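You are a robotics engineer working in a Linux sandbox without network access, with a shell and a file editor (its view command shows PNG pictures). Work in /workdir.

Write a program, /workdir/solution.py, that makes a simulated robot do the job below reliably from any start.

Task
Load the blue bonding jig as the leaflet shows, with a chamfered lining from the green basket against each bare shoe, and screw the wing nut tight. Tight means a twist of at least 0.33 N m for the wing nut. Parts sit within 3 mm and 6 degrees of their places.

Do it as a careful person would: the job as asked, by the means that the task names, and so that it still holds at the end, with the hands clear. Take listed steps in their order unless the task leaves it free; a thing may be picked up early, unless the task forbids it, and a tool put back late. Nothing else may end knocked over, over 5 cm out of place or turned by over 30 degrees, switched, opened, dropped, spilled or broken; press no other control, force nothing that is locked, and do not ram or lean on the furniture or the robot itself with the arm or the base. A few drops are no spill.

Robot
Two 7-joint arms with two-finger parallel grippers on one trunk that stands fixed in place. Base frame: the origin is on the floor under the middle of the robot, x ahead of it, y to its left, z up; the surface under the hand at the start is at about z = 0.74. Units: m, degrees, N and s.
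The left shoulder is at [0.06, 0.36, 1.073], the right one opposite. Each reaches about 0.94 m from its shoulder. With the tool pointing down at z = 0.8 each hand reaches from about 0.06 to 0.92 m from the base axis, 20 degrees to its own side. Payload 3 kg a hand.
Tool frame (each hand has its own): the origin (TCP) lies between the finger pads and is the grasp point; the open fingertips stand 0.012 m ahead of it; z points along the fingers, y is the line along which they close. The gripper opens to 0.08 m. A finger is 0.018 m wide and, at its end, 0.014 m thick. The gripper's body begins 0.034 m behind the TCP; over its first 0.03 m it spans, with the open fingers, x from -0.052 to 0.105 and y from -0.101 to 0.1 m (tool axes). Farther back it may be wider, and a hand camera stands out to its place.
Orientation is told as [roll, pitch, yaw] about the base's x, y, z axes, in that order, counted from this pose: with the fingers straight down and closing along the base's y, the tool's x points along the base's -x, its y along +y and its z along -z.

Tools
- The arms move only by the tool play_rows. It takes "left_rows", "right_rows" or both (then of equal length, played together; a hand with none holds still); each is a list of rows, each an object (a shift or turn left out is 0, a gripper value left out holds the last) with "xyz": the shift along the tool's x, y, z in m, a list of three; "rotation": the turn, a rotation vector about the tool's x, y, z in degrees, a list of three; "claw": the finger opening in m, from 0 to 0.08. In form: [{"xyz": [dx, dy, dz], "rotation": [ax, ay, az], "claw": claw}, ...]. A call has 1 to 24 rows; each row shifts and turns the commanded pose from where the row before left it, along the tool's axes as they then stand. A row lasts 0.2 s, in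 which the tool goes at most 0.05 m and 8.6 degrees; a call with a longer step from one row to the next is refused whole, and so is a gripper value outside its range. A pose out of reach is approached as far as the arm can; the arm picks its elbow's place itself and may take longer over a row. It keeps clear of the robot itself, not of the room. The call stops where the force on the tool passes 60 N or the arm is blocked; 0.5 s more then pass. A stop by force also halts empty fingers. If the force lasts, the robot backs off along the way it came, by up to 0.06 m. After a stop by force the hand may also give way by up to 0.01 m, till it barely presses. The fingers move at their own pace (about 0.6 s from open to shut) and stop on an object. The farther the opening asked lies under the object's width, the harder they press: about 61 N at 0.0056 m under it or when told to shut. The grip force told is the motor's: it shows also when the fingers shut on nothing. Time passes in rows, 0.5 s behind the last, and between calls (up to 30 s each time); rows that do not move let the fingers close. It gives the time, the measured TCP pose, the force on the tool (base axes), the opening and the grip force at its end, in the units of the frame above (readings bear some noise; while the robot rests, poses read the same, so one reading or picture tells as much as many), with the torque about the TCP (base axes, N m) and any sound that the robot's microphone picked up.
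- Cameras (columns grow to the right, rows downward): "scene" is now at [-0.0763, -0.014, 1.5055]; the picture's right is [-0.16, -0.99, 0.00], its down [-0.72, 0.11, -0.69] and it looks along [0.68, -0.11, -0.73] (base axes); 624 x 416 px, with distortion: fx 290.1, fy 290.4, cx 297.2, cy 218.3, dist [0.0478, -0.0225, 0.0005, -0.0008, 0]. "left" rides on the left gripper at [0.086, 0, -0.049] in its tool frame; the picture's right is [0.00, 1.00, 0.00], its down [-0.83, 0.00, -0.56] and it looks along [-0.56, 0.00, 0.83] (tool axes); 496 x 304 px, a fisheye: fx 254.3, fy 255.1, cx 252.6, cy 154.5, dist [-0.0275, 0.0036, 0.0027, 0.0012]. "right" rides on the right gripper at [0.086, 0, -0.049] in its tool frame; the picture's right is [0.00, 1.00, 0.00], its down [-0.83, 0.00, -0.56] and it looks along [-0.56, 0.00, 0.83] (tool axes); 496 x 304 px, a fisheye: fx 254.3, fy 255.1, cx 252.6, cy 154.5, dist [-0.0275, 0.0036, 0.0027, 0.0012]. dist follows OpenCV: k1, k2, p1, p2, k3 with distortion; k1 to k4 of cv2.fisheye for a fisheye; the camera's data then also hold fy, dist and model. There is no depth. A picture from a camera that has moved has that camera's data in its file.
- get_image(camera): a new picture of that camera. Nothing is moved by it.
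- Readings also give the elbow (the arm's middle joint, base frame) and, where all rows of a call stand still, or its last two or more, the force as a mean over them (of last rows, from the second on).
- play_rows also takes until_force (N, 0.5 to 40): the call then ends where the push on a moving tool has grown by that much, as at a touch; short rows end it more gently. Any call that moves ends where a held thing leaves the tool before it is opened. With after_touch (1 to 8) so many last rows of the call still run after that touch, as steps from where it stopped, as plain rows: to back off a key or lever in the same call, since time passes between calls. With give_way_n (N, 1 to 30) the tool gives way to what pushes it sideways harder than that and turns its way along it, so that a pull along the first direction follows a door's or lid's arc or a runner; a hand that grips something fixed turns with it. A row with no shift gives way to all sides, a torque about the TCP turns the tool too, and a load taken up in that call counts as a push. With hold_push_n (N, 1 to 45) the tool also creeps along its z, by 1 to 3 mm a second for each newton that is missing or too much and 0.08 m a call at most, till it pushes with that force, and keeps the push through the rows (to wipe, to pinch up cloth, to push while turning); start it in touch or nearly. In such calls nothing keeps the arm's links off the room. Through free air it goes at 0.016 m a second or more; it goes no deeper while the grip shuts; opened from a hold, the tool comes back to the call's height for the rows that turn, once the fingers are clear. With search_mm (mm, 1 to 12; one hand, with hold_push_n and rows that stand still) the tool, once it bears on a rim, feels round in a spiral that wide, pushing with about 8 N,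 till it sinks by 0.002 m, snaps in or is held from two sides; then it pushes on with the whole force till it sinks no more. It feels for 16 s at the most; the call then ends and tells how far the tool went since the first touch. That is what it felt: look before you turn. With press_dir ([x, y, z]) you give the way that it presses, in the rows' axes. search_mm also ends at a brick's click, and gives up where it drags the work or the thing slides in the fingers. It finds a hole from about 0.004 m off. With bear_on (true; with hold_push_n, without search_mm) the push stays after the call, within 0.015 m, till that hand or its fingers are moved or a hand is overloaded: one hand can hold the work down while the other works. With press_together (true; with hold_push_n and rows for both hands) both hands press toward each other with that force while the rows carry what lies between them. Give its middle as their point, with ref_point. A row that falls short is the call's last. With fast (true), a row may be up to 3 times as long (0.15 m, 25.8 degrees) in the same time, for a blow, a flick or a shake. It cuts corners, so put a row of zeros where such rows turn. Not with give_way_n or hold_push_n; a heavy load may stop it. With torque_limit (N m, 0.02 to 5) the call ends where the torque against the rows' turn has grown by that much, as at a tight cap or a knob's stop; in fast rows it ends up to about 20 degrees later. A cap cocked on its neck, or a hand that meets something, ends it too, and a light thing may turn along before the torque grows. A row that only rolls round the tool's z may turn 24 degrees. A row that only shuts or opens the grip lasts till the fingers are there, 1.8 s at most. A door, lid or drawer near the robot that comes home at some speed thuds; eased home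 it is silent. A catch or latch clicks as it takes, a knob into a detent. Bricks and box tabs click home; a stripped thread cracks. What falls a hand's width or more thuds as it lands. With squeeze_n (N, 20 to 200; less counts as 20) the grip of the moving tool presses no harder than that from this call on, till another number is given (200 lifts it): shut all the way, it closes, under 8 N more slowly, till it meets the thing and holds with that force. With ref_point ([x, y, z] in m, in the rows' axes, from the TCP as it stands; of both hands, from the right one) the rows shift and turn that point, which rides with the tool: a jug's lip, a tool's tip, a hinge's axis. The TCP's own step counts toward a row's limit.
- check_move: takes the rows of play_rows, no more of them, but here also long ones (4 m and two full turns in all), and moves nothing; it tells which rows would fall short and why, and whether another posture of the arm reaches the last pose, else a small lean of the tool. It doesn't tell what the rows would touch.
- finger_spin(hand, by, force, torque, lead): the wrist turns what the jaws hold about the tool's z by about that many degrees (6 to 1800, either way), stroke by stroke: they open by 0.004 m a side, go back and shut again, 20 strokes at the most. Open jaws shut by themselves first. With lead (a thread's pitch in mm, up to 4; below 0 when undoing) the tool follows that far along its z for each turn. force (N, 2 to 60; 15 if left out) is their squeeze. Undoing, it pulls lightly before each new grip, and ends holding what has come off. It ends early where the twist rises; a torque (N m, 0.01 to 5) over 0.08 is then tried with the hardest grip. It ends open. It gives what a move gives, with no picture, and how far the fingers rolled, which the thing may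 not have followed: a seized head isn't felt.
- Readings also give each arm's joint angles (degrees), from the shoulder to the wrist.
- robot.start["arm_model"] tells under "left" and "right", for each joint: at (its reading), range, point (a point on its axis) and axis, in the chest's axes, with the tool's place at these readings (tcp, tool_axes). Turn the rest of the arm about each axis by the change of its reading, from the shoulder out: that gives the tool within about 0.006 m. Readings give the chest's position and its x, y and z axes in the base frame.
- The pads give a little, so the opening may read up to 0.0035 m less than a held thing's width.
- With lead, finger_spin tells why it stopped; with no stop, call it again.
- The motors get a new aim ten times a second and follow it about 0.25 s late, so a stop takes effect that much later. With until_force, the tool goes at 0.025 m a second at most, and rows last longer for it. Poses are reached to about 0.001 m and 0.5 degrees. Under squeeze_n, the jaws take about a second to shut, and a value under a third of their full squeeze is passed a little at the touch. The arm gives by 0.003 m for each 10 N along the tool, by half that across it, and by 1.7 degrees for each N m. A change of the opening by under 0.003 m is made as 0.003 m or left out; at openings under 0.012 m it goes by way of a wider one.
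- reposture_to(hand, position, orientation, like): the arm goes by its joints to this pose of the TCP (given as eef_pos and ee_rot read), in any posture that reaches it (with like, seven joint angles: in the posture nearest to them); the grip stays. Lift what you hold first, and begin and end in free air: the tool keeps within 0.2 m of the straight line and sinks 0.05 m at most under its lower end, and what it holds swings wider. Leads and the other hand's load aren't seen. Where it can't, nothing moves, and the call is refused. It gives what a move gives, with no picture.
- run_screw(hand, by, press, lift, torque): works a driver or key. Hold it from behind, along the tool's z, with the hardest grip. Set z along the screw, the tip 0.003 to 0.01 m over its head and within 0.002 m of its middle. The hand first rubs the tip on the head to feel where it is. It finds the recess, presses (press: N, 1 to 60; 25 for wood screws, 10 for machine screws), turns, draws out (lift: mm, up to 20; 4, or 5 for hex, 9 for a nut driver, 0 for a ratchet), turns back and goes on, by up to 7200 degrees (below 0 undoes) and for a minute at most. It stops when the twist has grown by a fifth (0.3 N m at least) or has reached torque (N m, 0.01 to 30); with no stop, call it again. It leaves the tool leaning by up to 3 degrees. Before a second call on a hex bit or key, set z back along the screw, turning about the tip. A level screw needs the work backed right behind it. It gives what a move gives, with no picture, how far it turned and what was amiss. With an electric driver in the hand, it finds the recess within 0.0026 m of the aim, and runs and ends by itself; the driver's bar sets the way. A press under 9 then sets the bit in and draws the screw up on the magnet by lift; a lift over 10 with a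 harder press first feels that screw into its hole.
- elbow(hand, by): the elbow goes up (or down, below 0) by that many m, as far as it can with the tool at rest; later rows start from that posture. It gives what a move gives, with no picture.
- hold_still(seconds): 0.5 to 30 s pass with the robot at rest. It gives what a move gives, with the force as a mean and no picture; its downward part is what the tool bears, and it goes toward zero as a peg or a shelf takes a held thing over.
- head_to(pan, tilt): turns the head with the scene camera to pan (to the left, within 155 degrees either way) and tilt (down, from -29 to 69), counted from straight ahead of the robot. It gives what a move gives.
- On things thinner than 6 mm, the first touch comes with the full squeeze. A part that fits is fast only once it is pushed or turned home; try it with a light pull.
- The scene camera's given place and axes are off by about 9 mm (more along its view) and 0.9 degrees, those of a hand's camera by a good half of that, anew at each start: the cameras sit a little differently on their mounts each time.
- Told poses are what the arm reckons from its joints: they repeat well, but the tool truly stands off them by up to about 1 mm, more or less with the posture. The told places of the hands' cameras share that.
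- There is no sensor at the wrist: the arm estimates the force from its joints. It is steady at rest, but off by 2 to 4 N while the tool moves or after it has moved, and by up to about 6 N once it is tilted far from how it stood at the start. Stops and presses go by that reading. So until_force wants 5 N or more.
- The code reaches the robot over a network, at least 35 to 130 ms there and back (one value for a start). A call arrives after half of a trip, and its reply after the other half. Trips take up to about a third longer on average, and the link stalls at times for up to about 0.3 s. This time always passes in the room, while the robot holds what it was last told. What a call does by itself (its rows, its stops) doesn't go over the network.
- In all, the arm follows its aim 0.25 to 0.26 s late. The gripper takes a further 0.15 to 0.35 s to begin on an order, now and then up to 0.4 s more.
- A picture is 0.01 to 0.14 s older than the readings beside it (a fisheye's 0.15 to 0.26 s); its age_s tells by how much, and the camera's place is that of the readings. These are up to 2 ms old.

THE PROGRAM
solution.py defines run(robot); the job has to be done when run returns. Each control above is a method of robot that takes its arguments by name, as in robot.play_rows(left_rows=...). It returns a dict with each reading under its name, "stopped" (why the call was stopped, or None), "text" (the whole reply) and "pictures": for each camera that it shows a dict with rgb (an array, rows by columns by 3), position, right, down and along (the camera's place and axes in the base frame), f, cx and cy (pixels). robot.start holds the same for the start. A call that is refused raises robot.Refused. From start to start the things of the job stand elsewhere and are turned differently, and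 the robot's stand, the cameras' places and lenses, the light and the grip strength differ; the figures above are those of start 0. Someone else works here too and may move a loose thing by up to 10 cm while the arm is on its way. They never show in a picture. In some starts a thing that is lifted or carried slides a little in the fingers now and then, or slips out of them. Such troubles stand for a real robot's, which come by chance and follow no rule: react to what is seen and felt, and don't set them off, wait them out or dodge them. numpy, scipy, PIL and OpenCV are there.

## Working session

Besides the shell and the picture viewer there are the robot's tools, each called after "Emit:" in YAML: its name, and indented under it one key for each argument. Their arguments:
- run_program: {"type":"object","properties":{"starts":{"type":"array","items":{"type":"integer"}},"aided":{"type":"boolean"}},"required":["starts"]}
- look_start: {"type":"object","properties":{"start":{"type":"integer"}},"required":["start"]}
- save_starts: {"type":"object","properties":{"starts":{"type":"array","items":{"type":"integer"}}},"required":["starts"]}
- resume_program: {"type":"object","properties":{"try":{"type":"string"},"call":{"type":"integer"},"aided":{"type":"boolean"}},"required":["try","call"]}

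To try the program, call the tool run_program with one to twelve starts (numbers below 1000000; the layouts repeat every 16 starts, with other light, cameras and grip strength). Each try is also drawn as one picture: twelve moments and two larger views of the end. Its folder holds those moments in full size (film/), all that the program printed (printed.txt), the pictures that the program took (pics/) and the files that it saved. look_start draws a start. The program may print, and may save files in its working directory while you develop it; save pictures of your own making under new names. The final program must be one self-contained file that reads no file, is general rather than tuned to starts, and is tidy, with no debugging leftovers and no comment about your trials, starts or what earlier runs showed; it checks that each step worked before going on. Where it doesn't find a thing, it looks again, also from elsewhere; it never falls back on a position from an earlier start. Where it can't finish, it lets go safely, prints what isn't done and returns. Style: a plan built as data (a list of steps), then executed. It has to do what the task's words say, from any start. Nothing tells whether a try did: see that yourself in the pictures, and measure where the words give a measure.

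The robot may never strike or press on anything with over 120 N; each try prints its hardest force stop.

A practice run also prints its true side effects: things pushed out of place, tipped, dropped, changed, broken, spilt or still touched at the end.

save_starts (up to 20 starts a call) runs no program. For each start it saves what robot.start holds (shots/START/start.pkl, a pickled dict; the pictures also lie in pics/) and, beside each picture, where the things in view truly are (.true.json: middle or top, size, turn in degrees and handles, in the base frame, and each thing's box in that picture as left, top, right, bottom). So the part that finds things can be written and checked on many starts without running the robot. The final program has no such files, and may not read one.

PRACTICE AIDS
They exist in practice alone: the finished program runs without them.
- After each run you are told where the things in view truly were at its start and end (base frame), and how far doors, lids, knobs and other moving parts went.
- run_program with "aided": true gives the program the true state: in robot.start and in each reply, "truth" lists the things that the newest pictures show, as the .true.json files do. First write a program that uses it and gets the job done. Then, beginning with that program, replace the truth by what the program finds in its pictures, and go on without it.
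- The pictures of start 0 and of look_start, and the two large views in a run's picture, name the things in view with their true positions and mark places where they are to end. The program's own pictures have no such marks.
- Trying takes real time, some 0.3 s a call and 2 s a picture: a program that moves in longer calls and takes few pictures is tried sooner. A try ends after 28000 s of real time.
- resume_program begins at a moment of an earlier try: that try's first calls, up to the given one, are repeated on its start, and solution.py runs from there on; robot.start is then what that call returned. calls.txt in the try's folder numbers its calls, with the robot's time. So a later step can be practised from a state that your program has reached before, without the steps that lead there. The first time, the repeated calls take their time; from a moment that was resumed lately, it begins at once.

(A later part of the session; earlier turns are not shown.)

```bash
cd /workdir && cat dev/p1_geom.py dev/p2_models.py dev/p3_vision.py
```

```text
import itertools
from contextlib import suppress
from dataclasses import dataclass, replace

import cv2
import numpy as np
from scipy.ndimage import maximum_filter, uniform_filter1d
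from scipy.optimize import least_squares
from scipy.spatial import cKDTree
from scipy.spatial.transform import Rotation

MM = 0.001
UP = np.array([0.0, 0.0, 1.0])


# ---------------------------------------------------------------- poses (4 x 4 matrices)

def shift(x=0.0, y=0.0, z=0.0):
    pose = np.eye(4)
    pose[:3, 3] = x, y, z
    return pose


def turn(x=0.0, y=0.0, z=0.0):
    """A turn by a rotation vector in degrees."""
    pose = np.eye(4)
    pose[:3, :3] = Rotation.from_rotvec([x, y, z], degrees=True).as_matrix()
    return pose


def nudge(six):
    """A shift (mm) followed by a turn (degrees)."""
    return shift(*np.multiply(six[:3], MM)) @ turn(*six[3:])


def as_six(pose):
    return np.r_[pose[:3, 3] / MM, Rotation.from_matrix(pose[:3, :3]).as_rotvec(degrees=True)]


def inv(pose):
    out = np.eye(4)
    out[:3, :3] = pose[:3, :3].T
    out[:3, 3] = -pose[:3, :3].T @ pose[:3, 3]
    return out


def carry(pose, points):
    return np.asarray(points, float) @ pose[:3, :3].T + pose[:3, 3]


def heading(pose):
    return np.degrees(np.arctan2(pose[1, 0], pose[0, 0]))


def lean(pose):
    """The angle between a pose's z and the vertical."""
    return np.degrees(np.arccos(np.clip(pose[2, 2], -1, 1)))


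def wrap(angle, period=360.0):
    return (angle + period / 2) % period - period / 2


def polar(radius, angle):
    angle = np.radians(angle)
    return np.stack([radius * np.cos(angle), radius * np.sin(angle)], -1)


# ---------------------------------------------------------------- solids (dimensions in mm)

EDGE_STEP = 0.8


def along(start, end):
    """Evenly spaced points on a straight edge, and their tangents."""
    start, end = np.asarray(start, float), np.asarray(end, float)
    length = np.linalg.norm(end - start)
    count = max(2, int(length / EDGE_STEP))
    part = (np.arange(count)[:, None] + 0.5) / count
    return start + part * (end - start), np.tile((end - start) / length, (count, 1))


def arc(radius, first=0.0, last=360.0, centre=(0.0, 0.0)):
    count = max(8, int(np.radians(abs(last - first)) * radius / EDGE_STEP))
    return polar(radius, np.linspace(first, last, count + 1)) + centre


def line(start, end):
    count = max(2, int(np.linalg.norm(np.subtract(end, start)) / EDGE_STEP))
    return np.linspace(start, end, count + 1)


def at_height(curve, height):
    """A flat curve as an edge at a height: its points and tangents."""
    tangents = np.gradient(curve, axis=0)
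    tangents /= np.linalg.norm(tangents, axis=1)[:, None]
    return np.c_[curve, np.full(len(curve), height)], np.c_[tangents, np.zeros(len(curve))]


class Region:
    """A flat area with a quick inside test; it is a little lean, so that no edge hides itself."""
    CELL = 0.1

    def __init__(self, outlines):
        self.origin = np.min(outlines[0], 0) - 1.0
        size = ((np.max(outlines[0], 0) + 1.0 - self.origin) / self.CELL).astype(int)
        cells = np.zeros(size[::-1], np.uint8)
        cv2.fillPoly(cells, [np.round((o - self.origin) / self.CELL).astype(np.int32) for o in outlines], 1)
        self.cells = cv2.erode(cells, cv2.getStructuringElement(cv2.MORPH_ELLIPSE, (7, 7))) > 0

    def holds(self, u, v):
        col = np.clip((u - self.origin[0]) / self.CELL + 0.5, 0, self.cells.shape[1] - 1).astype(int)
        row = np.clip((v - self.origin[1]) / self.CELL + 0.5, 0, self.cells.shape[0] - 1).astype(int)
        return self.cells[row, col]


class Prism:
    """A closed chain of curves drawn out along z, with holes given as chains."""

    def __init__(self, chain, low, high, holes=(), place=np.eye(4)):
        self.chain, self.low, self.high, self.place = chain, low, high, place
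        self.holes = [np.vstack([curve[:-1] for curve in hole]) for hole in holes]
        self.region = Region([np.vstack(chain)] + self.holes)

    def holds(self, points):
        x, y, z = np.moveaxis(points, -1, 0)
        return self.region.holds(x, y) & (z > self.low + 0.25) & (z < self.high - 0.25)

    def edges(self, eye):
        found = [at_height(c, z) for z in (self.high, self.low) for c in self.chain + self.holes]
        for curve in self.chain:
            step, ray = np.diff(curve, axis=0), curve[:-1] - eye[:2]
            facing = np.sign(step[:, 0] * ray[:, 1] - step[:, 1] * ray[:, 0])
            for corner in [curve[0], *curve[1:-1][facing[1:] * facing[:-1] < 0]]:
                found.append(along([*corner, self.low], [*corner, self.high]))
        return found


class Lathe:
    """A closed profile of (radius, height) turned about z."""

    def __init__(self, profile, place=np.eye(4)):
        self.profile, self.place = np.array(profile, float), place
        self.region = Region([np.where(self.profile[:, :1] > 0, self.profile, self.profile - [2, 0])])

    def holds(self, points):
        return self.region.holds(np.hypot(points[..., 0], points[..., 1]), points[..., 2])

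    def edges(self, eye):
        found = [at_height(arc(r), z) for r, z in self.profile if r > 0]
        bearing, away = np.degrees(np.arctan2(eye[1], eye[0])), np.hypot(*eye[:2])
        for (r0, z0), (r1, z1) in zip(self.profile, self.profile[1:]):
            if min(r0, r1) > 0 and abs(z1 - z0) > 3:
                at_eye = r0 + (r1 - r0) * (eye[2] - z0) / (z1 - z0)
                if abs(at_eye) < away:
                    spread = np.degrees(np.arccos(at_eye / away))
                    for side in (bearing - spread, bearing + spread):
                        found.append(along([*polar(r0, side), z0], [*polar(r1, side), z1]))
        return found


class Shape:
    """Solids and painted lines that make up one thing; points go in and out in metres."""

    def __init__(self, solids, marks=()):
        self.solids, self.marks = solids, list(marks)
        self.points = self.edges(np.array([0.3, 0.2, 0.5]))[0]
        self.box = np.array([self.points.min(0) - MM, self.points.max(0) + MM])
        self.middle = self.box.mean(0)
        cells = np.stack(np.meshgrid(*(np.arange(a, b, 2.5 * MM) for a, b in self.box.T)), -1).reshape(-1, 3)
        cells = cells[self.holds(cells)]
        skin = [~self.holds(cells + 2.5 * MM * way) for way in np.vstack([np.eye(3), -np.eye(3)])]
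        self.cloud = np.vstack([self.points[::2], cells[np.any(skin, 0)][::3]])

    def holds(self, points):
        inside = np.all((points > self.box[0]) & (points < self.box[1]), -1)
        near = points[inside] / MM
        inside[inside] = np.any([s.holds(carry(inv(s.place), near)) for s in self.solids], 0)
        return inside

    def edges(self, eye):
        """Points on the creases and outlines seen from eye, their tangents, and each one's curve."""
        found = list(self.marks)
        for solid in self.solids:
            found += [(carry(solid.place, p), t @ solid.place[:3, :3].T)
                      for p, t in solid.edges(carry(inv(solid.place), eye / MM))]
        curve = np.concatenate([np.full(len(p), i) for i, (p, _) in enumerate(found)])
        return np.vstack([p for p, _ in found]) * MM, np.vstack([t for _, t in found]), curve


def polygon(corners):
    return [line(a, b) for a, b in zip(corners, [*corners[1:], corners[0]])]


def block(x, y, z, place=np.eye(4)):
    return Prism(polygon([(x[0], y[0]), (x[1], y[0]), (x[1], y[1]), (x[0], y[1])]), *z, place=place)


def sector(inner, outer, half):
    return [arc(outer, -half, half), line(polar(outer, half), polar(inner, half)),
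            arc(inner, half, -half), line(polar(inner, -half), polar(outer, -half))]


def rounded(half_x, half_y, radius):
    """The chain round a rectangle with round corners."""
    corners = [arc(radius, 90 * i, 90 * i + 90, (sx * (half_x - radius), sy * (half_y - radius)))
               for i, (sx, sy) in enumerate([(1, 1), (-1, 1), (-1, -1), (1, -1)])]
    return [c for a, b in zip(corners, corners[1:] + corners[:1]) for c in (a, line(a[-1], b[0]))]


def peg(radius, height, taper, tip, at=(0.0, 0.0)):
    return Lathe([(0, 0), (radius, 0), (radius, height - taper), (tip, height), (0, height)], shift(*at))


# ---------------------------------------------------------------- the things of the job

PLATE, PLATE_THICK, STUD_HEIGHT, SHOE_HEIGHT = 74.0, 13.0, 51.2, 19.5
STATIONS = (60.0, 180.0, 300.0)
PIN_CIRCLE, BUSH_ANGLE, HOLE_ANGLE = 38.25, -40.0, 30.0

JIG = Shape(
    [block((-PLATE, PLATE), (-PLATE, PLATE), (-PLATE_THICK, 0)), peg(4.9, STUD_HEIGHT, 1.2, 3.9)]
    + [peg(3.77, 16.1, 3.0, 2.5, polar(PIN_CIRCLE, a + BUSH_ANGLE)) for a in STATIONS]
    + [peg(3.7, 12.3, 2.5, 2.5, polar(PIN_CIRCLE, a + HOLE_ANGLE)) for a in STATIONS]
    + [Prism(sector(49.7, 54.1, 22.8), 0, 4.8, place=turn(z=a - 60)) for a in STATIONS]
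    + [Prism(sector(49.8, 53.1, 21.3), 4.8, 8.0, place=turn(z=a - 60)) for a in STATIONS]
    + [Lathe([(0, 0), (5.2, 0), (5.2, 3.2), (0, 3.2)], shift(x, y)) for x in (-65, 65) for y in (-65, 65)])
BUSH, HOLE = polar(PIN_CIRCLE, BUSH_ANGLE), polar(PIN_CIRCLE, HOLE_ANGLE)
SHOE = Shape([Prism(sector(26.0, 48.6, 51.5), 0, SHOE_HEIGHT, [[arc(4.25, centre=BUSH)], [arc(4.42, centre=HOLE)]])],
             [at_height(arc(6.06, centre=BUSH), SHOE_HEIGHT)])
RING = Shape([Lathe([(54.7, 0), (60.4, 0), (60.4, 13.5), (55.1, 13.5)])])
LINING = Shape([Prism([arc(54.2, -29.3, 29.3), line(polar(54.2, 29.3), polar(51.8, 34.6)),
                       line(polar(51.8, 34.6), polar(50, 34.6)), arc(50, 34.6, -34.6),
                       line(polar(50, -34.6), polar(51.8, -34.6)), line(polar(51.8, -34.6), polar(54.2, -29.3))], 0, 19.2)])
CONE = Shape([Lathe([(5.4, 0), (19.8, 0), (25.0, 13.0), (28.7, 13.0), (28.7, 16.0), (14.9, 17.0), (14.9, 25.9),
                     (5.4, 25.9)])])
WASHER = Shape([Lathe([(5.4, 0), (14.9, 0), (14.9, 3.5), (5.4, 3.5)])])
WING = polygon([(9, 1.4), (17, 4.1), (24.3, 13), (24.3, 19), (21.5, 22.2), (16.6, 22.2), (9, 11)])
NUT = Shape([Lathe([(5.2, 0), (10.3, 0), (10.3, 10.3), (5.2, 10.3)])]
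            + [Prism(WING, -1.9, 1.9, place=turn(z=a) @ turn(x=90)) for a in (0, 180)])
REST = Shape([block((-21.6, 21.6), (-21.8, 21.8), (0, 3.2)), block((-21.6, 21.6), (-7.2, 7.2), (3.2, 11.5))])
BASKET = Shape([Prism(rounded(145.7, 98.9, 35), 71, 75, [rounded(140, 93.2, 29)])])

FINGER = Shape([Prism(polygon([(-0.4, 10.4), (-0.4, -4.8), (7.65, -4.8), (18.3, -21.6), (12.1, -21.6), (12.1, -36),
                               (25.9, -36), (25.9, -20.85), (13.8, -3.0), (13.8, 10.4)]), -8.45, 8.45,
                      place=turn(z=90) @ turn(x=90))],
               [along((x, 8.9, -4.8), (x, 8.9, 10.4)) for x in (-8.45, 8.45)])


# ---------------------------------------------------------------- pictures

class View:
    """A picture with its camera; mount corrects the camera's told pose."""

    def __init__(self, picture, mount=np.eye(4)):
        self.rgb = np.asarray(picture["rgb"], np.float32)
        axes = np.array([picture[k] for k in ("right", "down", "along")], float).T
        self.told = shift(*picture["position"])
        self.told[:3, :3] = Rotation.from_matrix(axes).as_matrix()
        self.pose = self.told @ mount
        self.focal = np.array([picture["f"], picture.get("fy", picture["f"])], float)
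        self.centre = np.array([picture["cx"], picture["cy"]], float)
        self.dist = np.array(picture.get("dist", np.zeros(5)), float)
        self.fisheye = picture.get("model") == "fisheye"
        self.usable = np.ones(self.rgb.shape[:2], np.uint8)
        self.usable[:3] = self.usable[-3:] = self.usable[:, :3] = self.usable[:, -3:] = 0
        if self.fisheye:
            rows, cols = np.indices(self.usable.shape)
            self.usable[np.hypot(cols - self.centre[0], rows - self.centre[1]) > 0.95 * self.focal[0]] = 0
        self.fingers, self.fields = [], {}

    def pixels(self, points):
        """Where points given in the camera's frame show in the picture."""
        x, y, z = np.moveaxis(points, -1, 0)
        if self.fisheye:
            off = np.hypot(x, y) + 1e-12
            angle = np.arctan2(off, z)
            scale = angle * np.polyval([*self.dist[3::-1], 1], angle ** 2) / off
            flat = np.stack([x * scale, y * scale], -1)
        else:
            k1, k2, p1, p2, k3 = self.dist
            x, y = x / np.maximum(z, 1e-6), y / np.maximum(z, 1e-6)
            r2 = np.minimum(x * x + y * y, 2.0)
            scale = np.polyval([k3, k2, k1, 1], r2)
            flat = np.stack([x * scale + 2 * p1 * x * y + p2 * (r2 + 2 * x * x),
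                             y * scale + 2 * p2 * x * y + p1 * (r2 + 2 * y * y)], -1)
        return np.clip(flat * self.focal + self.centre, -9999, 9999)

    def project(self, points):
        return self.pixels(carry(inv(self.pose), points))

    def sample(self, pixels, image=None, method=cv2.INTER_CUBIC):
        image = self.rgb if image is None else image
        grid = pixels.astype(np.float32).reshape(len(pixels), -1, 2)
        return cv2.remap(image, grid, None, method).reshape(pixels.shape[:-1] + image.shape[2:])

    def shows(self, pixels):
        return self.sample(pixels, self.usable, cv2.INTER_NEAREST) > 0

    def shows_well(self, point):
        """Whether a point is near and in the middle part of the picture, clear of the fingers."""
        across, down = self.project(point[None])[0] - self.centre
        return abs(across) < 170 and -115 < down < 55 and np.linalg.norm(point - self.pose[:3, 3]) < 0.35


SIGHT_STEPS = np.r_[np.arange(0.6, 8, 0.6), np.arange(8, 110, 1.5)] * MM


def in_sight(points, eye, bodies):
    """Which points no body (shape, pose) hides from the eye."""
    clear = np.ones(len(points), bool)
    for shape, pose in bodies:
        starts = carry(inv(pose), points)
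        rays = carry(inv(pose), eye) - starts
        rays = rays / np.linalg.norm(rays, axis=1)[:, None] + 1e-12
        planes = (shape.box[:, None] - starts) / rays
        entry, leave = np.maximum(planes.min(0).max(1), 0), planes.max(0).min(1)
        test = clear & (entry < leave)
        path = starts[test, None] + rays[test, None] * (entry[test, None] + SIGHT_STEPS)[..., None]
        clear[test] = ~shape.holds(path).any(1)
    return clear


class Match:
    """The edges that a shape should show in a view, each paired with the edge found nearest to it."""
    PITCH = 0.5

    def __init__(self, view, camera, shape, pose, others, reach):
        self.view = view
        to_camera = inv(camera) @ pose
        points, tangents, curve = shape.edges(inv(to_camera)[:3, 3])
        pixels = view.pixels(carry(to_camera, points))
        keep = view.shows(pixels)
        keep[keep] = in_sight(carry(pose, points[keep]), camera[:3, 3], [(shape, pose), *others])
        self.points, self.tangents, self.curve, pixels = points[keep], tangents[keep], curve[keep], pixels[keep]
        self.count = len(pixels)
        if self.count < 5:
            self.normals, self.targets = np.zeros((self.count, 2)), pixels
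            self.weights = self.strength = self.offsets = np.zeros(self.count)
            return
        run = view.pixels(carry(to_camera, self.points + self.tangents * EDGE_STEP * MM)) - pixels
        length = np.linalg.norm(run, axis=1) + 1e-9
        self.normals = np.c_[-run[:, 1], run[:, 0]] / length[:, None]
        self.offsets, self.strength = self.search(pixels, reach)
        self.targets = pixels + self.normals * self.offsets[:, None]
        self.weights = np.clip((self.strength - 1.5) / 6, 0, 1) * np.sqrt(np.minimum(length, 2.0) / 2)
        self.weights *= np.where(self.crowded(pixels), 0.25, 1.0)

    def search(self, pixels, reach):
        """Across each edge point: the offset and strength of the best change of colour."""
        steps = np.arange(-reach - 1.5, reach + 1.6, self.PITCH)
        probes = pixels[:, None] + self.normals[:, None] * steps[:, None]
        profiles = self.view.sample(probes)
        breaks = np.flatnonzero((np.diff(self.curve) != 0) | (np.linalg.norm(np.diff(pixels, axis=0), axis=1) > 6))
        profiles = np.vstack([uniform_filter1d(p, 5, 0, mode="nearest") for p in np.split(profiles, breaks + 1)])
        change = np.linalg.norm(profiles[:, 4:] + profiles[:, 3:-1] - profiles[:, 1:-3] - profiles[:, :-4], axis=2) / 3
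        steps = steps[3:-3]
        left, mid, right = change[:, :-2], change[:, 1:-1], change[:, 2:]
        peaks = np.where((mid >= left) & (mid >= right) & self.view.shows(probes[:, 3:-3]), mid, 0)
        best = np.arange(len(pixels)), np.argmax(np.minimum(peaks, 25) * np.exp(-(steps / reach) ** 2), 1)
        fine = 0.5 * (left[best] - right[best]) / np.minimum(left[best] - 2 * mid[best] + right[best], -1e-6)
        return steps[best[1]] + np.clip(fine, -1, 1) * self.PITCH, peaks[best]

    def crowded(self, pixels):
        """Edge points that have another edge running close beside them."""
        a, b = cKDTree(pixels).query_pairs(2.5, output_type="ndarray").T
        beside = (self.curve[a] != self.curve[b]) & (np.abs(np.sum(self.normals[a] * self.normals[b], 1)) > 0.7)
        flags = np.zeros(len(pixels), bool)
        flags[a[beside]] = flags[b[beside]] = True
        return flags

    def errors(self, camera, pose):
        pixels = self.view.pixels(carry(inv(camera) @ pose, self.points))
        return np.sum((pixels - self.targets) * self.normals, 1)

    def support(self):
        """The share of the expected edge points that the picture bears out."""
        return float(np.mean((np.abs(self.offsets) < 1.0) & (self.strength > 3.5))) if self.count >= 5 else 0.0


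def fit_edges(sightings, spread, reaches):
    """Find the unknowns x (0 expected, spread each) that lay the models' edges on the pictures'.

    sightings(x) lists (view, camera pose, shape, pose, other bodies). Returns x and the last matches.
    """
    spread = np.array(spread, float)
    x = np.zeros(len(spread))
    for reach in reaches:
        matches = [Match(*sighting, reach) for sighting in sightings(x)]
        for _ in range(3):
            errors = lambda y: np.concatenate([m.errors(s[1], s[3]) for m, s in zip(matches, sightings(y))])
            now = errors(x)
            slopes = np.stack([errors(x + 0.01 * step) - now for step in np.eye(len(x))], 1) / 0.01
            weights = np.concatenate([m.weights for m in matches]) ** 2 / (1 + (now / (0.3 * reach)) ** 2) ** 2
            normal = slopes.T @ (slopes * weights[:, None]) + np.diag(spread ** -2)
            x = x - np.linalg.solve(normal, slopes.T @ (weights * now) + x / spread ** 2)
    return x, [Match(*sighting, 2.0) for sighting in sightings(x)]


def edge_field(rgb, blur, faint=2.5):
    """Per pixel the edge's doubled direction as a vector: long at a clear edge, short at a faint one."""
    smooth = cv2.GaussianBlur(rgb, (0, 0), 0.8)
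    gx, gy = (cv2.Sobel(smooth, cv2.CV_32F, *order, scale=0.125) for order in ((1, 0), (0, 1)))
    field = np.dstack([(gx * gx - gy * gy).sum(2), 2 * (gx * gy).sum(2)])
    return cv2.GaussianBlur(field / ((gx * gx + gy * gy).sum(2) + faint ** 2)[..., None], (0, 0), blur)


def doubled_normal(run):
    """The doubled direction, as in edge_field, of edges that run along these picture vectors."""
    angle = 2 * np.arctan2(run[..., 0], -run[..., 1])
    return np.stack([np.cos(angle), np.sin(angle)], -1)


def expected_edges(view, shape, pose, others, most=200):
    """Some points on the edges that a view should show of a shape, and their doubled directions there."""
    eye = view.pose[:3, 3]
    points, tangents, _ = shape.edges(carry(inv(pose), eye))
    points, tangents = carry(pose, points[::2]), tangents[::2] @ pose[:3, :3].T
    keep = in_sight(points, eye, [(shape, pose), *others]) & view.shows(view.project(points))
    keep = np.flatnonzero(keep)[::1 + keep.sum() // most]
    return points[keep], doubled_normal(view.project(points[keep] + tangents[keep] * MM) - view.project(points[keep]))


def best_shift(view, shape, poses, shifts, others=(), blur=1.5):
    """Try each pose at each shift (base frame); return the best score and pose."""
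    if blur not in view.fields:
        view.fields[blur] = edge_field(view.rgb, blur) * view.usable[..., None]
    best = -1.0, poses[0]
    for pose in poses:
        points, wanted = expected_edges(view, shape, pose, others)
        if len(points) < 8:
            continue
        found = view.sample(view.project(points + shifts[:, None]), view.fields[blur], cv2.INTER_LINEAR)
        scores = np.einsum("spk,pk->s", found, wanted) / len(points)
        if scores.max() > best[0]:
            best = float(scores.max()), shift(*shifts[scores.argmax()]) @ pose
    return best


def grid(*spans, step=1.0):
    """All shifts (m) within these spans (mm) along x, y and z."""
    return np.array(list(itertools.product(*(np.arange(-s, s + step / 2, step) for s in spans)))) * MM
```

```bash
cd /workdir && cat dev/p4_find.py dev/p5_hand.py
```

```text
# ---------------------------------------------------------------- finding things

class Map:
    """A square of cells on the table, rows along the base's y and columns along its x."""

    def __init__(self, centre, half, cell):
        self.cell = cell
        steps = np.arange(-round(half / cell), round(half / cell) + 1) * cell
        self.xy = np.stack(np.meshgrid(centre[0] + steps, centre[1] + steps), -1)

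    def picture(self, view, height):
        """The view laid on a level plane, and where it shows that plane."""
        pixels = view.project(np.dstack([self.xy, np.full(self.xy.shape[:2], height)]))
        return view.sample(pixels, method=cv2.INTER_LINEAR), view.shows(pixels)

    def place(self, col_row):
        return self.xy[0, 0] + np.asarray(col_row, float) * self.cell


def tints(rgb, grey):
    """Brightness, yellowness (blue below 0) and redness (green below 0) against a grey, as logarithms."""
    r, g, b = np.moveaxis(np.log((np.maximum(rgb, 0) + 4) / (grey + 4)), -1, 0)
    return np.stack([(r + g + b) / 3, (r + g) / 2 - b, r - g], -1)


def tinted_map(view, area, height):
    image, shown = area.picture(view, height)
    image = cv2.GaussianBlur(image, (0, 0), 1.2)
    return tints(image, np.median(image[shown], 0) if shown.any() else 1.0) * shown[..., None]


def find_blue_plate(view, area, height):
    """The pose of the largest filled square of blue (its heading modulo 90 degrees), or None."""
    light, yellow, red = np.moveaxis(tinted_map(view, area, height), -1, 0)
    blue = np.clip(-yellow - red / 2 - np.abs(red) / 2, -0.1, 0.45).astype(np.float32)
    size = round(1.6 * PLATE * MM / area.cell)
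    filled = cv2.blur(blue, (size, size))
    row, col = np.unravel_index(filled.argmax(), filled.shape)
    if filled[row, col] < 0.1:
        return None
    mask = cv2.morphologyEx((blue > 0.55 * filled[row, col]).astype(np.uint8), cv2.MORPH_OPEN, np.ones((3, 3)))
    mask[np.linalg.norm(area.xy - area.xy[row, col], axis=2) > 0.13] = 0
    mask = cv2.morphologyEx(mask, cv2.MORPH_CLOSE, np.ones((size // 6, size // 6)))
    outlines = cv2.findContours(mask, cv2.RETR_EXTERNAL, cv2.CHAIN_APPROX_NONE)[0]
    if not outlines:
        return None
    middle, sides, angle = cv2.minAreaRect(max(outlines, key=cv2.contourArea))
    if not all(0.12 < side * area.cell < 0.18 for side in sides):
        return None
    return shift(*area.place(middle), height) @ turn(z=wrap(angle, 90))


def find_boards(view, area, table, beyond):
    """Clouds of points for the white boards that lean back behind the work."""
    light, yellow, red = np.moveaxis(tinted_map(view, area, table), -1, 0)
    white = ((light > 0.5) & (np.abs(yellow) < 0.25) & (np.abs(red) < 0.17)).astype(np.uint8)
    white = cv2.morphologyEx(white, cv2.MORPH_OPEN, np.ones((7, 7)))
    white = cv2.morphologyEx(white, cv2.MORPH_CLOSE, np.ones((19, 19)))
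    foot, clouds = view.pose[:2, 3], []
    for outline in cv2.findContours(white, cv2.RETR_EXTERNAL, cv2.CHAIN_APPROX_SIMPLE)[0]:
        hull = area.place(cv2.approxPolyDP(cv2.convexHull(outline), 3, True)[:, 0]) - foot
        if cv2.contourArea(outline) * area.cell ** 2 < 0.012 or np.linalg.norm(hull, axis=1).min() < beyond:
            continue
        bearings = np.arctan2(hull[:, 1], hull[:, 0])
        front = np.argmax(bearings - np.roll(bearings, -1))
        start, end = hull[front] + foot, hull[(front + 1) % len(hull)] + foot
        length = np.linalg.norm(end - start)
        run = (end - start) / length
        back = np.array([-run[1], run[0]])
        clouds.append([[*(start + s * run + 0.42 * h * back), table + h]
                       for s in np.arange(-0.08, length + 0.08, 0.012) for h in np.arange(0, 0.28, 0.012)])
    return [np.array(cloud) for cloud in clouds]


def scan(view, area, shape, tint, height, yaws, count):
    """The upright poses at which the shape's outline from above, and its tint against the ground, best fit the view."""
    eye, body = shape.middle + 10 * UP, [(shape, np.eye(4))]
    points, tangents, _ = shape.edges(eye)
    keep = in_sight(points, eye, body) & (np.abs(tangents[:, 2]) < 0.9)
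    points, tangents = points[keep], tangents[keep]
    flat = cKDTree(points[:, :2]).query_ball_point(points[:, :2], 0.7 * MM)
    keep = np.array([points[near, 2].max() < z + MM for near, z in zip(flat, points[:, 2])])
    points, tangents = points[keep], tangents[keep]
    across = 2 * MM * np.cross(UP, tangents) / np.linalg.norm(tangents[:, :2], axis=1)[:, None]
    below = lambda p: 1.0 * ~in_sight(p * [1, 1, 0] - MM * UP, eye, body)
    inward = below(points + across) - below(points - across)
    middle = np.r_[eye[:2], 0]
    points = points - middle
    reach = int((np.linalg.norm(points[:, :2], axis=1).max() + 2 * MM) / area.cell) + 2
    layers = np.round((points[:, 2].max() - points[:, 2]) / (7 * MM))

    def correlate(image, places, weights):
        cols, rows = np.round(places[:, :2] / area.cell).astype(int).T + reach
        kernel = np.zeros((2 * reach + 1, 2 * reach + 1), np.float32)
        np.add.at(kernel, (rows, cols), weights)
        return cv2.filter2D(image.astype(np.float32), -1, kernel, borderType=cv2.BORDER_REPLICATE)

    outline, colour = np.zeros((2, len(yaws)) + area.xy.shape[:2], np.float32)
    for layer in np.unique(layers):
        these = layers == layer
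        image, shown = area.picture(view, height + points[these, 2].mean())
        field = edge_field(image, 1.0) * cv2.erode(shown.astype(np.uint8), np.ones((7, 7)))[..., None]
        tinted = tints(image, 100.0) @ tint * shown
        for i, yaw in enumerate(yaws):
            at, side = carry(turn(z=yaw), points[these]), carry(turn(z=yaw), across[these])
            wanted = doubled_normal(carry(turn(z=yaw), tangents[these]))
            outline[i] += sum(correlate(field[..., k], at, wanted[:, k]) for k in (0, 1)) / len(points)
            colour[i] += correlate(tinted, np.r_[at + side, at - side],
                                   np.r_[inward[these], -inward[these]]) / np.abs(inward).sum()
    scores = outline + np.minimum(colour, 1.0)
    best, found = scores.max(0), []
    for _ in range(count):
        at = np.unravel_index(best.argmax(), best.shape)
        turned = turn(z=yaws[scores[:, at[0], at[1]].argmax()])
        found.append(shift(*area.xy[at], height) @ turned @ shift(*-middle))
        aside = (area.xy - area.xy[at]) @ turned[:2, :2]
        best[np.linalg.norm(aside / np.where(np.ptp(points, axis=0)[:2] < 0.018, 0.009, 0.028), axis=2) < 1] = -9
    return found


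class Space:
    """The room over a piece of the table, with the edges that some views show there and no known body explains."""
    CELL, HALF, RISE, BORDER, WAYS = 0.002, 60, 17, 24, polar(1, np.arange(0, 360, 45))

    def __init__(self, views, centre, bodies):
        self.views, self.centre, self.edges = views, centre, []
        side = np.arange(-self.HALF - self.BORDER, self.HALF + self.BORDER + 1)
        z, y, x = np.meshgrid(np.arange(self.RISE + 2 * self.BORDER), side, side, indexing="ij")
        self.cells = centre + self.CELL * np.stack([x, y, z], -1)
        known = np.zeros(z.shape, bool)
        at = self.index(np.vstack([carry(pose, shape.points) for shape, pose in bodies]))
        known[tuple(at[np.all((at >= 0) & (at < z.shape), 1)].T)] = True
        unknown = ~maximum_filter(known, 3)
        for view in views:
            free = view.usable.copy()
            for shape, pose in view.fingers:
                cv2.fillConvexPoly(free, cv2.convexHull(view.project(carry(pose, shape.points)).astype(np.int32)), 0)
            field = edge_field(view.rgb, 2.0) * cv2.erode(free, np.ones((9, 9)))[..., None]
            found = np.stack([view.sample(view.project(layer), field, cv2.INTER_LINEAR) for layer in self.cells])
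            self.edges.append([(100 * found @ way * unknown).astype(np.int16) for way in self.WAYS])

    def index(self, points):
        return np.round((points - self.cells[0, 0, 0]) / self.CELL).astype(int)[:, ::-1]

    def best_place(self, shape, pose):
        """Where a shape, turned as at a pose that stands on the origin, fits all the views best: its score and pose."""
        pose, wide = shift(*self.centre) @ pose, 2 * self.HALF + 1
        scores, count = np.zeros((self.RISE // 2 + 1, wide, wide), np.int16), 1
        for view, edges in zip(self.views, self.edges):
            points, wanted = expected_edges(view, shape, pose, [], 100)
            count += len(points)
            for (z, y, x), way in zip(self.index(points) - [0, self.HALF, self.HALF], np.argmax(wanted @ self.WAYS.T, 1)):
                scores += edges[way][z:z + self.RISE:2, y:y + wide, x:x + wide]
        z, y, x = np.unravel_index(scores.argmax(), scores.shape)
        return scores.max() / count, shift(*self.CELL * np.array([x - self.HALF, y - self.HALF, 2 * z])) @ pose


def colours(view, shape, pose, others):
    """The tints of a thing in a view, and those of the ground close round it."""
    eye, cloud = view.pose[:3, 3], carry(pose, shape.cloud)
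    floor = cloud[:, 2].min() - MM
    shadow = (eye + (cloud - eye) * ((floor - eye[2]) / (cloud[:, 2:] - eye[2])))[:, :2]
    low, high = shadow.min(0) - 6 * MM, shadow.max(0) + 6 * MM
    points = np.stack(np.meshgrid(*np.linspace(low, high, 45).T, floor), -1).reshape(-1, 3)
    points = points[view.shows(view.project(points)) & in_sight(points, eye, view.fingers)]
    covered = ~in_sight(points, eye, [(shape, pose)])
    if min(covered.sum(), (~covered).sum()) < 10:
        return np.zeros((2, 3))
    seen = tints(view.sample(view.project(points)), 100.0)
    return np.array([np.median(seen[covered], 0), np.median(seen[~covered], 0)])


def about(point, motion):
    """A motion given in the base's axes, made about a point."""
    return shift(*point) @ motion @ shift(*-np.asarray(point))


def refine_in_all(views, shape, pose, others, spread, reaches):
    """Fit one thing in several views; spread is its freedom in the base's axes. Returns its pose and the matches."""
    middle = carry(pose, shape.middle)
    moved = lambda x: about(middle, nudge(x)) @ pose
    x, matches = fit_edges(lambda x: [(view, view.pose, shape, moved(x), [*others, *view.fingers]) for view in views],
                           spread, reaches)
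    return moved(x), matches


def refine(view, shape, pose, others, spread, reaches=(3, 2, 1.5)):
    pose, (match,) = refine_in_all([view], shape, pose, others, spread, reaches)
    return pose, match


def spot_jig(view, guess, others, quarters):
    """The support for the jig's pose as one view has it, and that pose."""
    found = []
    for quarter in quarters:
        poses = [guess @ shift(z=z * MM) @ turn(z=quarter + a) for z in range(-24, 25, 8) for a in (-3, 0, 3)]
        pose = best_shift(view, JIG, poses, grid(24, 24, 0, step=2), others + view.fingers, blur=2)[1]
        pose, match = refine(view, JIG, pose, others, [10, 10, 10, 2, 2, 3], (6, 4, 3, 2))
        found.append((match.support(), pose))
    return max(found, key=lambda f: f[0])


def calibrate(views, spotted):
    """From the jig spotted in several views and from the fingers: the camera's mount and the jig's pose."""
    seen = [inv(view.pose) @ pose for view, pose in zip(views, spotted)]

    def solve(anchor):
        gaps = lambda x: np.r_[anchor(nudge(x[:6])), np.ravel([
            as_six(inv(spotted[0] @ nudge(x[6:])) @ view.told @ nudge(x[:6]) @ pose) * [1, 1, 1, 2, 2, 2]
            for view, pose in zip(views, seen)])]
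        x = least_squares(gaps, np.zeros(12), loss="soft_l1", f_scale=0.5).x
        return nudge(x[:6]), spotted[0] @ nudge(x[6:])

    rough = solve(lambda mount: as_six(mount) / [20, 20, 30, 4, 4, 4])[0]
    x = fit_edges(lambda x: [(view, view.told @ rough, FINGER, view.tool @ nudge(x) @ inv(view.tool) @ finger, [])
                             for view in views for _, finger in view.fingers], [1, 1, 2, 0.4, 0.4, 1], (8, 6, 4, 3, 2, 1.5))[0]
    camera = inv(views[0].tool) @ views[0].told
    return solve(lambda mount: as_six(camera @ mount @ inv(camera @ rough) @ nudge(x)) * [4, 4, 4, 1.5, 1.5, 4])


# ---------------------------------------------------------------- the hands

DOWN = turn(y=180)
FINGERTIP, OPEN = 12.0, 80.0
FINGER_BOXES = np.array([[(-9, 0, -4), (9, 14, 12)], [(-10, 6, -13), (10, 21, -4)], [(-10.5, 11, -36), (10.5, 26, -13)]])
BODY_BOXES = MM * np.array([[(-19, -102, -116), (19, 102, -34)], [(-31, -80, -105), (31, 80, -70)],
                            [(-53, -18, -82), (-28, 18, -44)], [(72, -14, -84), (110, 14, -49)],
                            [(25, -6, -98), (80, 6, -68)], [(-50, -50, -280), (50, 90, -105)]])
STRIDE, LOADED_STRIDE, NEAR_STRIDE, CREEP, SWING = 40.0, 25.0, 10.0, 1.7, 8.0
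TOUCH = 8.0


class Trouble(Exception):
    """An attempt that has to be given up and made anew."""


class Hopeless(Trouble):
    """A trouble that no new attempt will mend."""


def tool_pose(point, yaw, pitch=0.0, roll=0.0):
    return shift(*point) @ turn(z=yaw) @ turn(y=pitch) @ turn(x=roll) @ DOWN


def raised(pose, by):
    return shift(z=by * MM) @ pose


def yaw_and_tilt(pose):
    """A tool's orientation as a heading and a tilt (rotation vector) from pointing down at that heading."""
    level = pose @ DOWN
    yaw = np.degrees(np.arctan2(level[1, 0] - level[0, 1], level[0, 0] + level[1, 1]))
    return yaw, as_six(turn(z=-yaw) @ level)[3:]


def hand_boxes(opening, narrowest=None):
    """Boxes (tool frame) round the hand, with the room that its fingers sweep between two openings."""
    finger = FINGER_BOXES + np.array([[0, opening if narrowest is None else narrowest, 0], [0, opening, 0]]) / 2
    return np.concatenate([finger * MM, np.sort(finger * [MM, -MM, MM], 1), BODY_BOXES])


def lowest(pose, boxes):
    """The height of the boxes' lowest corner."""
    return pose[2, 3] + (boxes * pose[2, :3]).min(1).sum(1).min()


def gap(pose, boxes, points):
    """The least distance (mm, 40 at most) from the points to the boxes."""
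    points = carry(inv(pose), points)
    points = points[np.all((points > boxes.min((0, 1)) - 0.04) & (points < boxes.max((0, 1)) + 0.04), 1)]
    beyond = np.maximum(np.maximum(boxes[:, :1] - points, points - boxes[:, 1:]), 0)
    return np.sqrt(np.einsum("bpk,bpk->bp", beyond, beyond).min(initial=0.04 ** 2)) / MM


def crowding(pose, boxes, clouds):
    """How close the boxes come to the clouds (points, margin); infinite inside a margin."""
    cost = 0.0
    for points, margin in clouds:
        spare = gap(pose, boxes, points) / margin - 1
        if spare < 0:
            return np.inf
        cost += 2 * np.exp(-1.5 * spare)
    return cost


def cheapest(options, extra):
    """Of the options (cost, item) the one that costs least together with extra(item); (inf, None) if none does."""
    best = np.inf, None
    for cost, item in sorted(options, key=lambda option: option[0]):
        if cost >= best[0]:
            break
        cost += extra(item)
        if cost < best[0]:
            best = cost, item
    return best


class Hand:
    """One arm: its readings, the pose it was last told to take (aim), its camera and its moves."""

    def __init__(self, robot, side):
        self.robot, self.side, self.sign = robot, side, 1 if side == "left" else -1
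        start = robot.start
        self.shoulder = np.add(start["chest position"], start["arm_model"][side]["point"][1])
        self.read(start)
        self.aim = self.pose
        self.camera = inv(self.pose) @ View(start["pictures"][side]).told
        self.mount, self.calibrated = np.eye(4), False
        self.park = tool_pose((0.30, 0.66 * self.sign, 1.08), 50 * self.sign)
        self.home, self.home_joints = tool_pose((0.5, 0.33 * self.sign, 1.1), 0), self.joints

    def read(self, reply):
        roll, pitch, yaw = reply[self.side + "_ee_rot"]
        self.pose = tool_pose(reply[self.side + "_eef_pos"], yaw, pitch, roll)
        self.opening = reply[self.side + "_grip_width"] / MM
        self.joints = list(reply[self.side + "_joint angles"])
        self.force = np.array(reply[self.side + "_ft_force"])
        self.moment = np.array(reply[self.side + "_moment"])

    def stretch(self, pose):
        """The distance from the shoulder to the wrist."""
        axis = pose[:3, 2]
        flange = pose[:3, 3] - 0.207 * axis - self.shoulder
        return np.hypot(flange @ axis, np.linalg.norm(flange - (flange @ axis) * axis) - 0.088)

    def bearing(self, point):
        return np.degrees(np.arctan2(point[1] - self.shoulder[1], point[0] - self.shoulder[0]))

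    def twist(self, pose):
        """The tool's heading against the arm's, counted from the middle of the wrist's range."""
        return wrap(yaw_and_tilt(pose)[0] - self.bearing(pose[:3, 3] - 0.207 * pose[:3, 2]) + 55 * self.sign)

    def strain(self, pose, slack=0.0):
        """How awkward a pose is for this arm; infinite out of its reach or far from pointing down."""
        if pose[2, 2] > -0.55 + 0.01 * slack:
            return np.inf
        stretch, twist, across = self.stretch(pose), abs(self.twist(pose)), -self.sign * self.bearing(pose[:3, 3])
        if not 0.225 - slack * MM < stretch < 0.708 + slack * MM or twist > 170 + slack or across > 60 + slack / 2:
            return np.inf
        return (50 * max(stretch - 0.66, 0.28 - stretch, 0) + 0.15 * max(twist - 145, 0) + 0.004 * twist
                + 0.1 * max(across - 45, 0))

    def wound_up(self):
        return max(abs(self.joints[0] - self.bearing(self.pose[:3, 3])) - 20, abs(self.joints[2]), abs(self.joints[4]) - 30) > 80

    def reposture(self):
        self.read(self.robot.reposture_to(hand=self.side, position=self.home[:3, 3].tolist(), orientation=[0, 0, 0],
                                          like=self.home_joints))
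        self.aim = self.pose

    def path(self, start, goal, stride):
        """The poses, one a row, from start to goal; the heading goes round the way that the wrist allows."""
        (yaw, tilt), (end_yaw, end_tilt) = yaw_and_tilt(start), yaw_and_tilt(goal)
        swing, way = wrap(end_yaw - yaw), goal[:3, 3] - start[:3, 3]
        if abs(swing) > 10 or np.linalg.norm(way[:2]) > 0.05:
            free = self.twist(goal) - self.twist(start) + self.bearing(goal[:3, 3]) - self.bearing(start[:3, 3])
            swing += 360 * round((free - swing) / 360)
        count = int(max(np.linalg.norm(way) / (stride * MM), (abs(swing) + np.linalg.norm(end_tilt - tilt)) / SWING)) + 1
        return [shift(*(start[:3, 3] + part * way)) @ turn(z=yaw + part * swing)
                @ turn(*(tilt + part * (end_tilt - tilt))) @ DOWN for part in np.arange(1, count + 1) / count]

    def play(self, poses, opening=None, **options):
        """Play the poses as rows; returns why they were stopped, or None."""
        for first in range(0, len(poses), 24):
            rows = []
            for pose in poses[first:first + 24]:
                step, self.aim = as_six(inv(self.aim) @ pose), pose
                rows.append({"xyz": (step[:3] * MM).tolist(), "rotation": step[3:].tolist()})
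                if opening is not None:
                    rows[-1]["claw"] = float(np.clip(opening, 0, OPEN) * MM)
            reply = self.robot.play_rows(**{self.side + "_rows": rows}, **options)
            self.read(reply)
            if reply["stopped"]:
                self.aim = self.pose
                return reply["stopped"]
        off = as_six(inv(self.aim) @ self.pose)
        if np.linalg.norm(off[:3]) > 8 or np.linalg.norm(off[3:]) > 4:
            self.aim = self.pose
            return "the arm fell short"
        return None

    def move(self, *goals, stride=STRIDE, opening=None):
        """Go through free air by straight lines, coming to rest at each goal; the aim is kept from drifting off."""
        poses = [self.aim]
        for goal in goals:
            if np.abs(as_six(inv(poses[-1]) @ goal)).max() > 0.05:
                poses += self.path(poses[-1], goal, stride) + [goal]
        stopped = self.play(poses[1:] or poses, opening)
        if stopped:
            raise Trouble(f"the {self.side} arm was held up: {stopped}")
        if len(poses) > 5:
            self.aim = self.aim @ nudge(0.6 * as_six(inv(self.aim) @ self.pose))

    def trim(self, goal, within=0.35):
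        """Go to a goal close by, and take up what the arm's dead band leaves."""
        for gain in (1.0, 0.8, 0.8):
            off = as_six(inv(self.pose) @ goal)
            if np.hypot(*off[:2]) < within and abs(off[2]) < 2 * within and np.abs(off[3:]).max() < 1.2 * within:
                return
            self.move(self.aim @ nudge(gain * off), stride=NEAR_STRIDE)

    def lower(self, by, until=TOUCH):
        """Creep straight down; returns how much of the way (mm) is left where something was touched."""
        start, end = self.aim, self.pose[2, 3] - by * MM
        stopped = self.play(self.path(start, raised(start, -by), CREEP), until_force=until)
        if stopped and "row's line" in stopped:
            self.aim = raised(start, (self.pose[2, 3] - start[2, 3]) / MM)
        return (self.pose[2, 3] - end) / MM if stopped else 0.0

    def roll(self, by, step=23.0, lead=0.0, **options):
        """Turn clockwise about the fingers' axis, advancing by lead (mm) for each full turn."""
        angles = np.linspace(0, by, int(abs(by) / step) + 2)[1:]
        return self.play([self.aim @ shift(z=lead * MM * a / 360) @ turn(z=a) for a in angles], **options)

    def grip(self, opening, **options):
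        self.play([self.aim], opening, **options)

    def look(self):
        view = View(self.robot.get_image(camera=self.side)["pictures"][self.side], self.mount)
        view.tool = view.told @ inv(self.camera)
        view.fingers = [(FINGER, view.tool @ turn(z=side) @ shift(y=self.opening * MM / 2)) for side in (0, 180)]
        return view

    def looking_at(self, target, distance, yaw, pitch):
        """The tool's pose with the target straight before its camera."""
        pose = tool_pose((0, 0, 0), yaw, pitch)
        return shift(*(target - carry(pose @ self.camera @ self.mount, (0, 0, distance)))) @ pose
```

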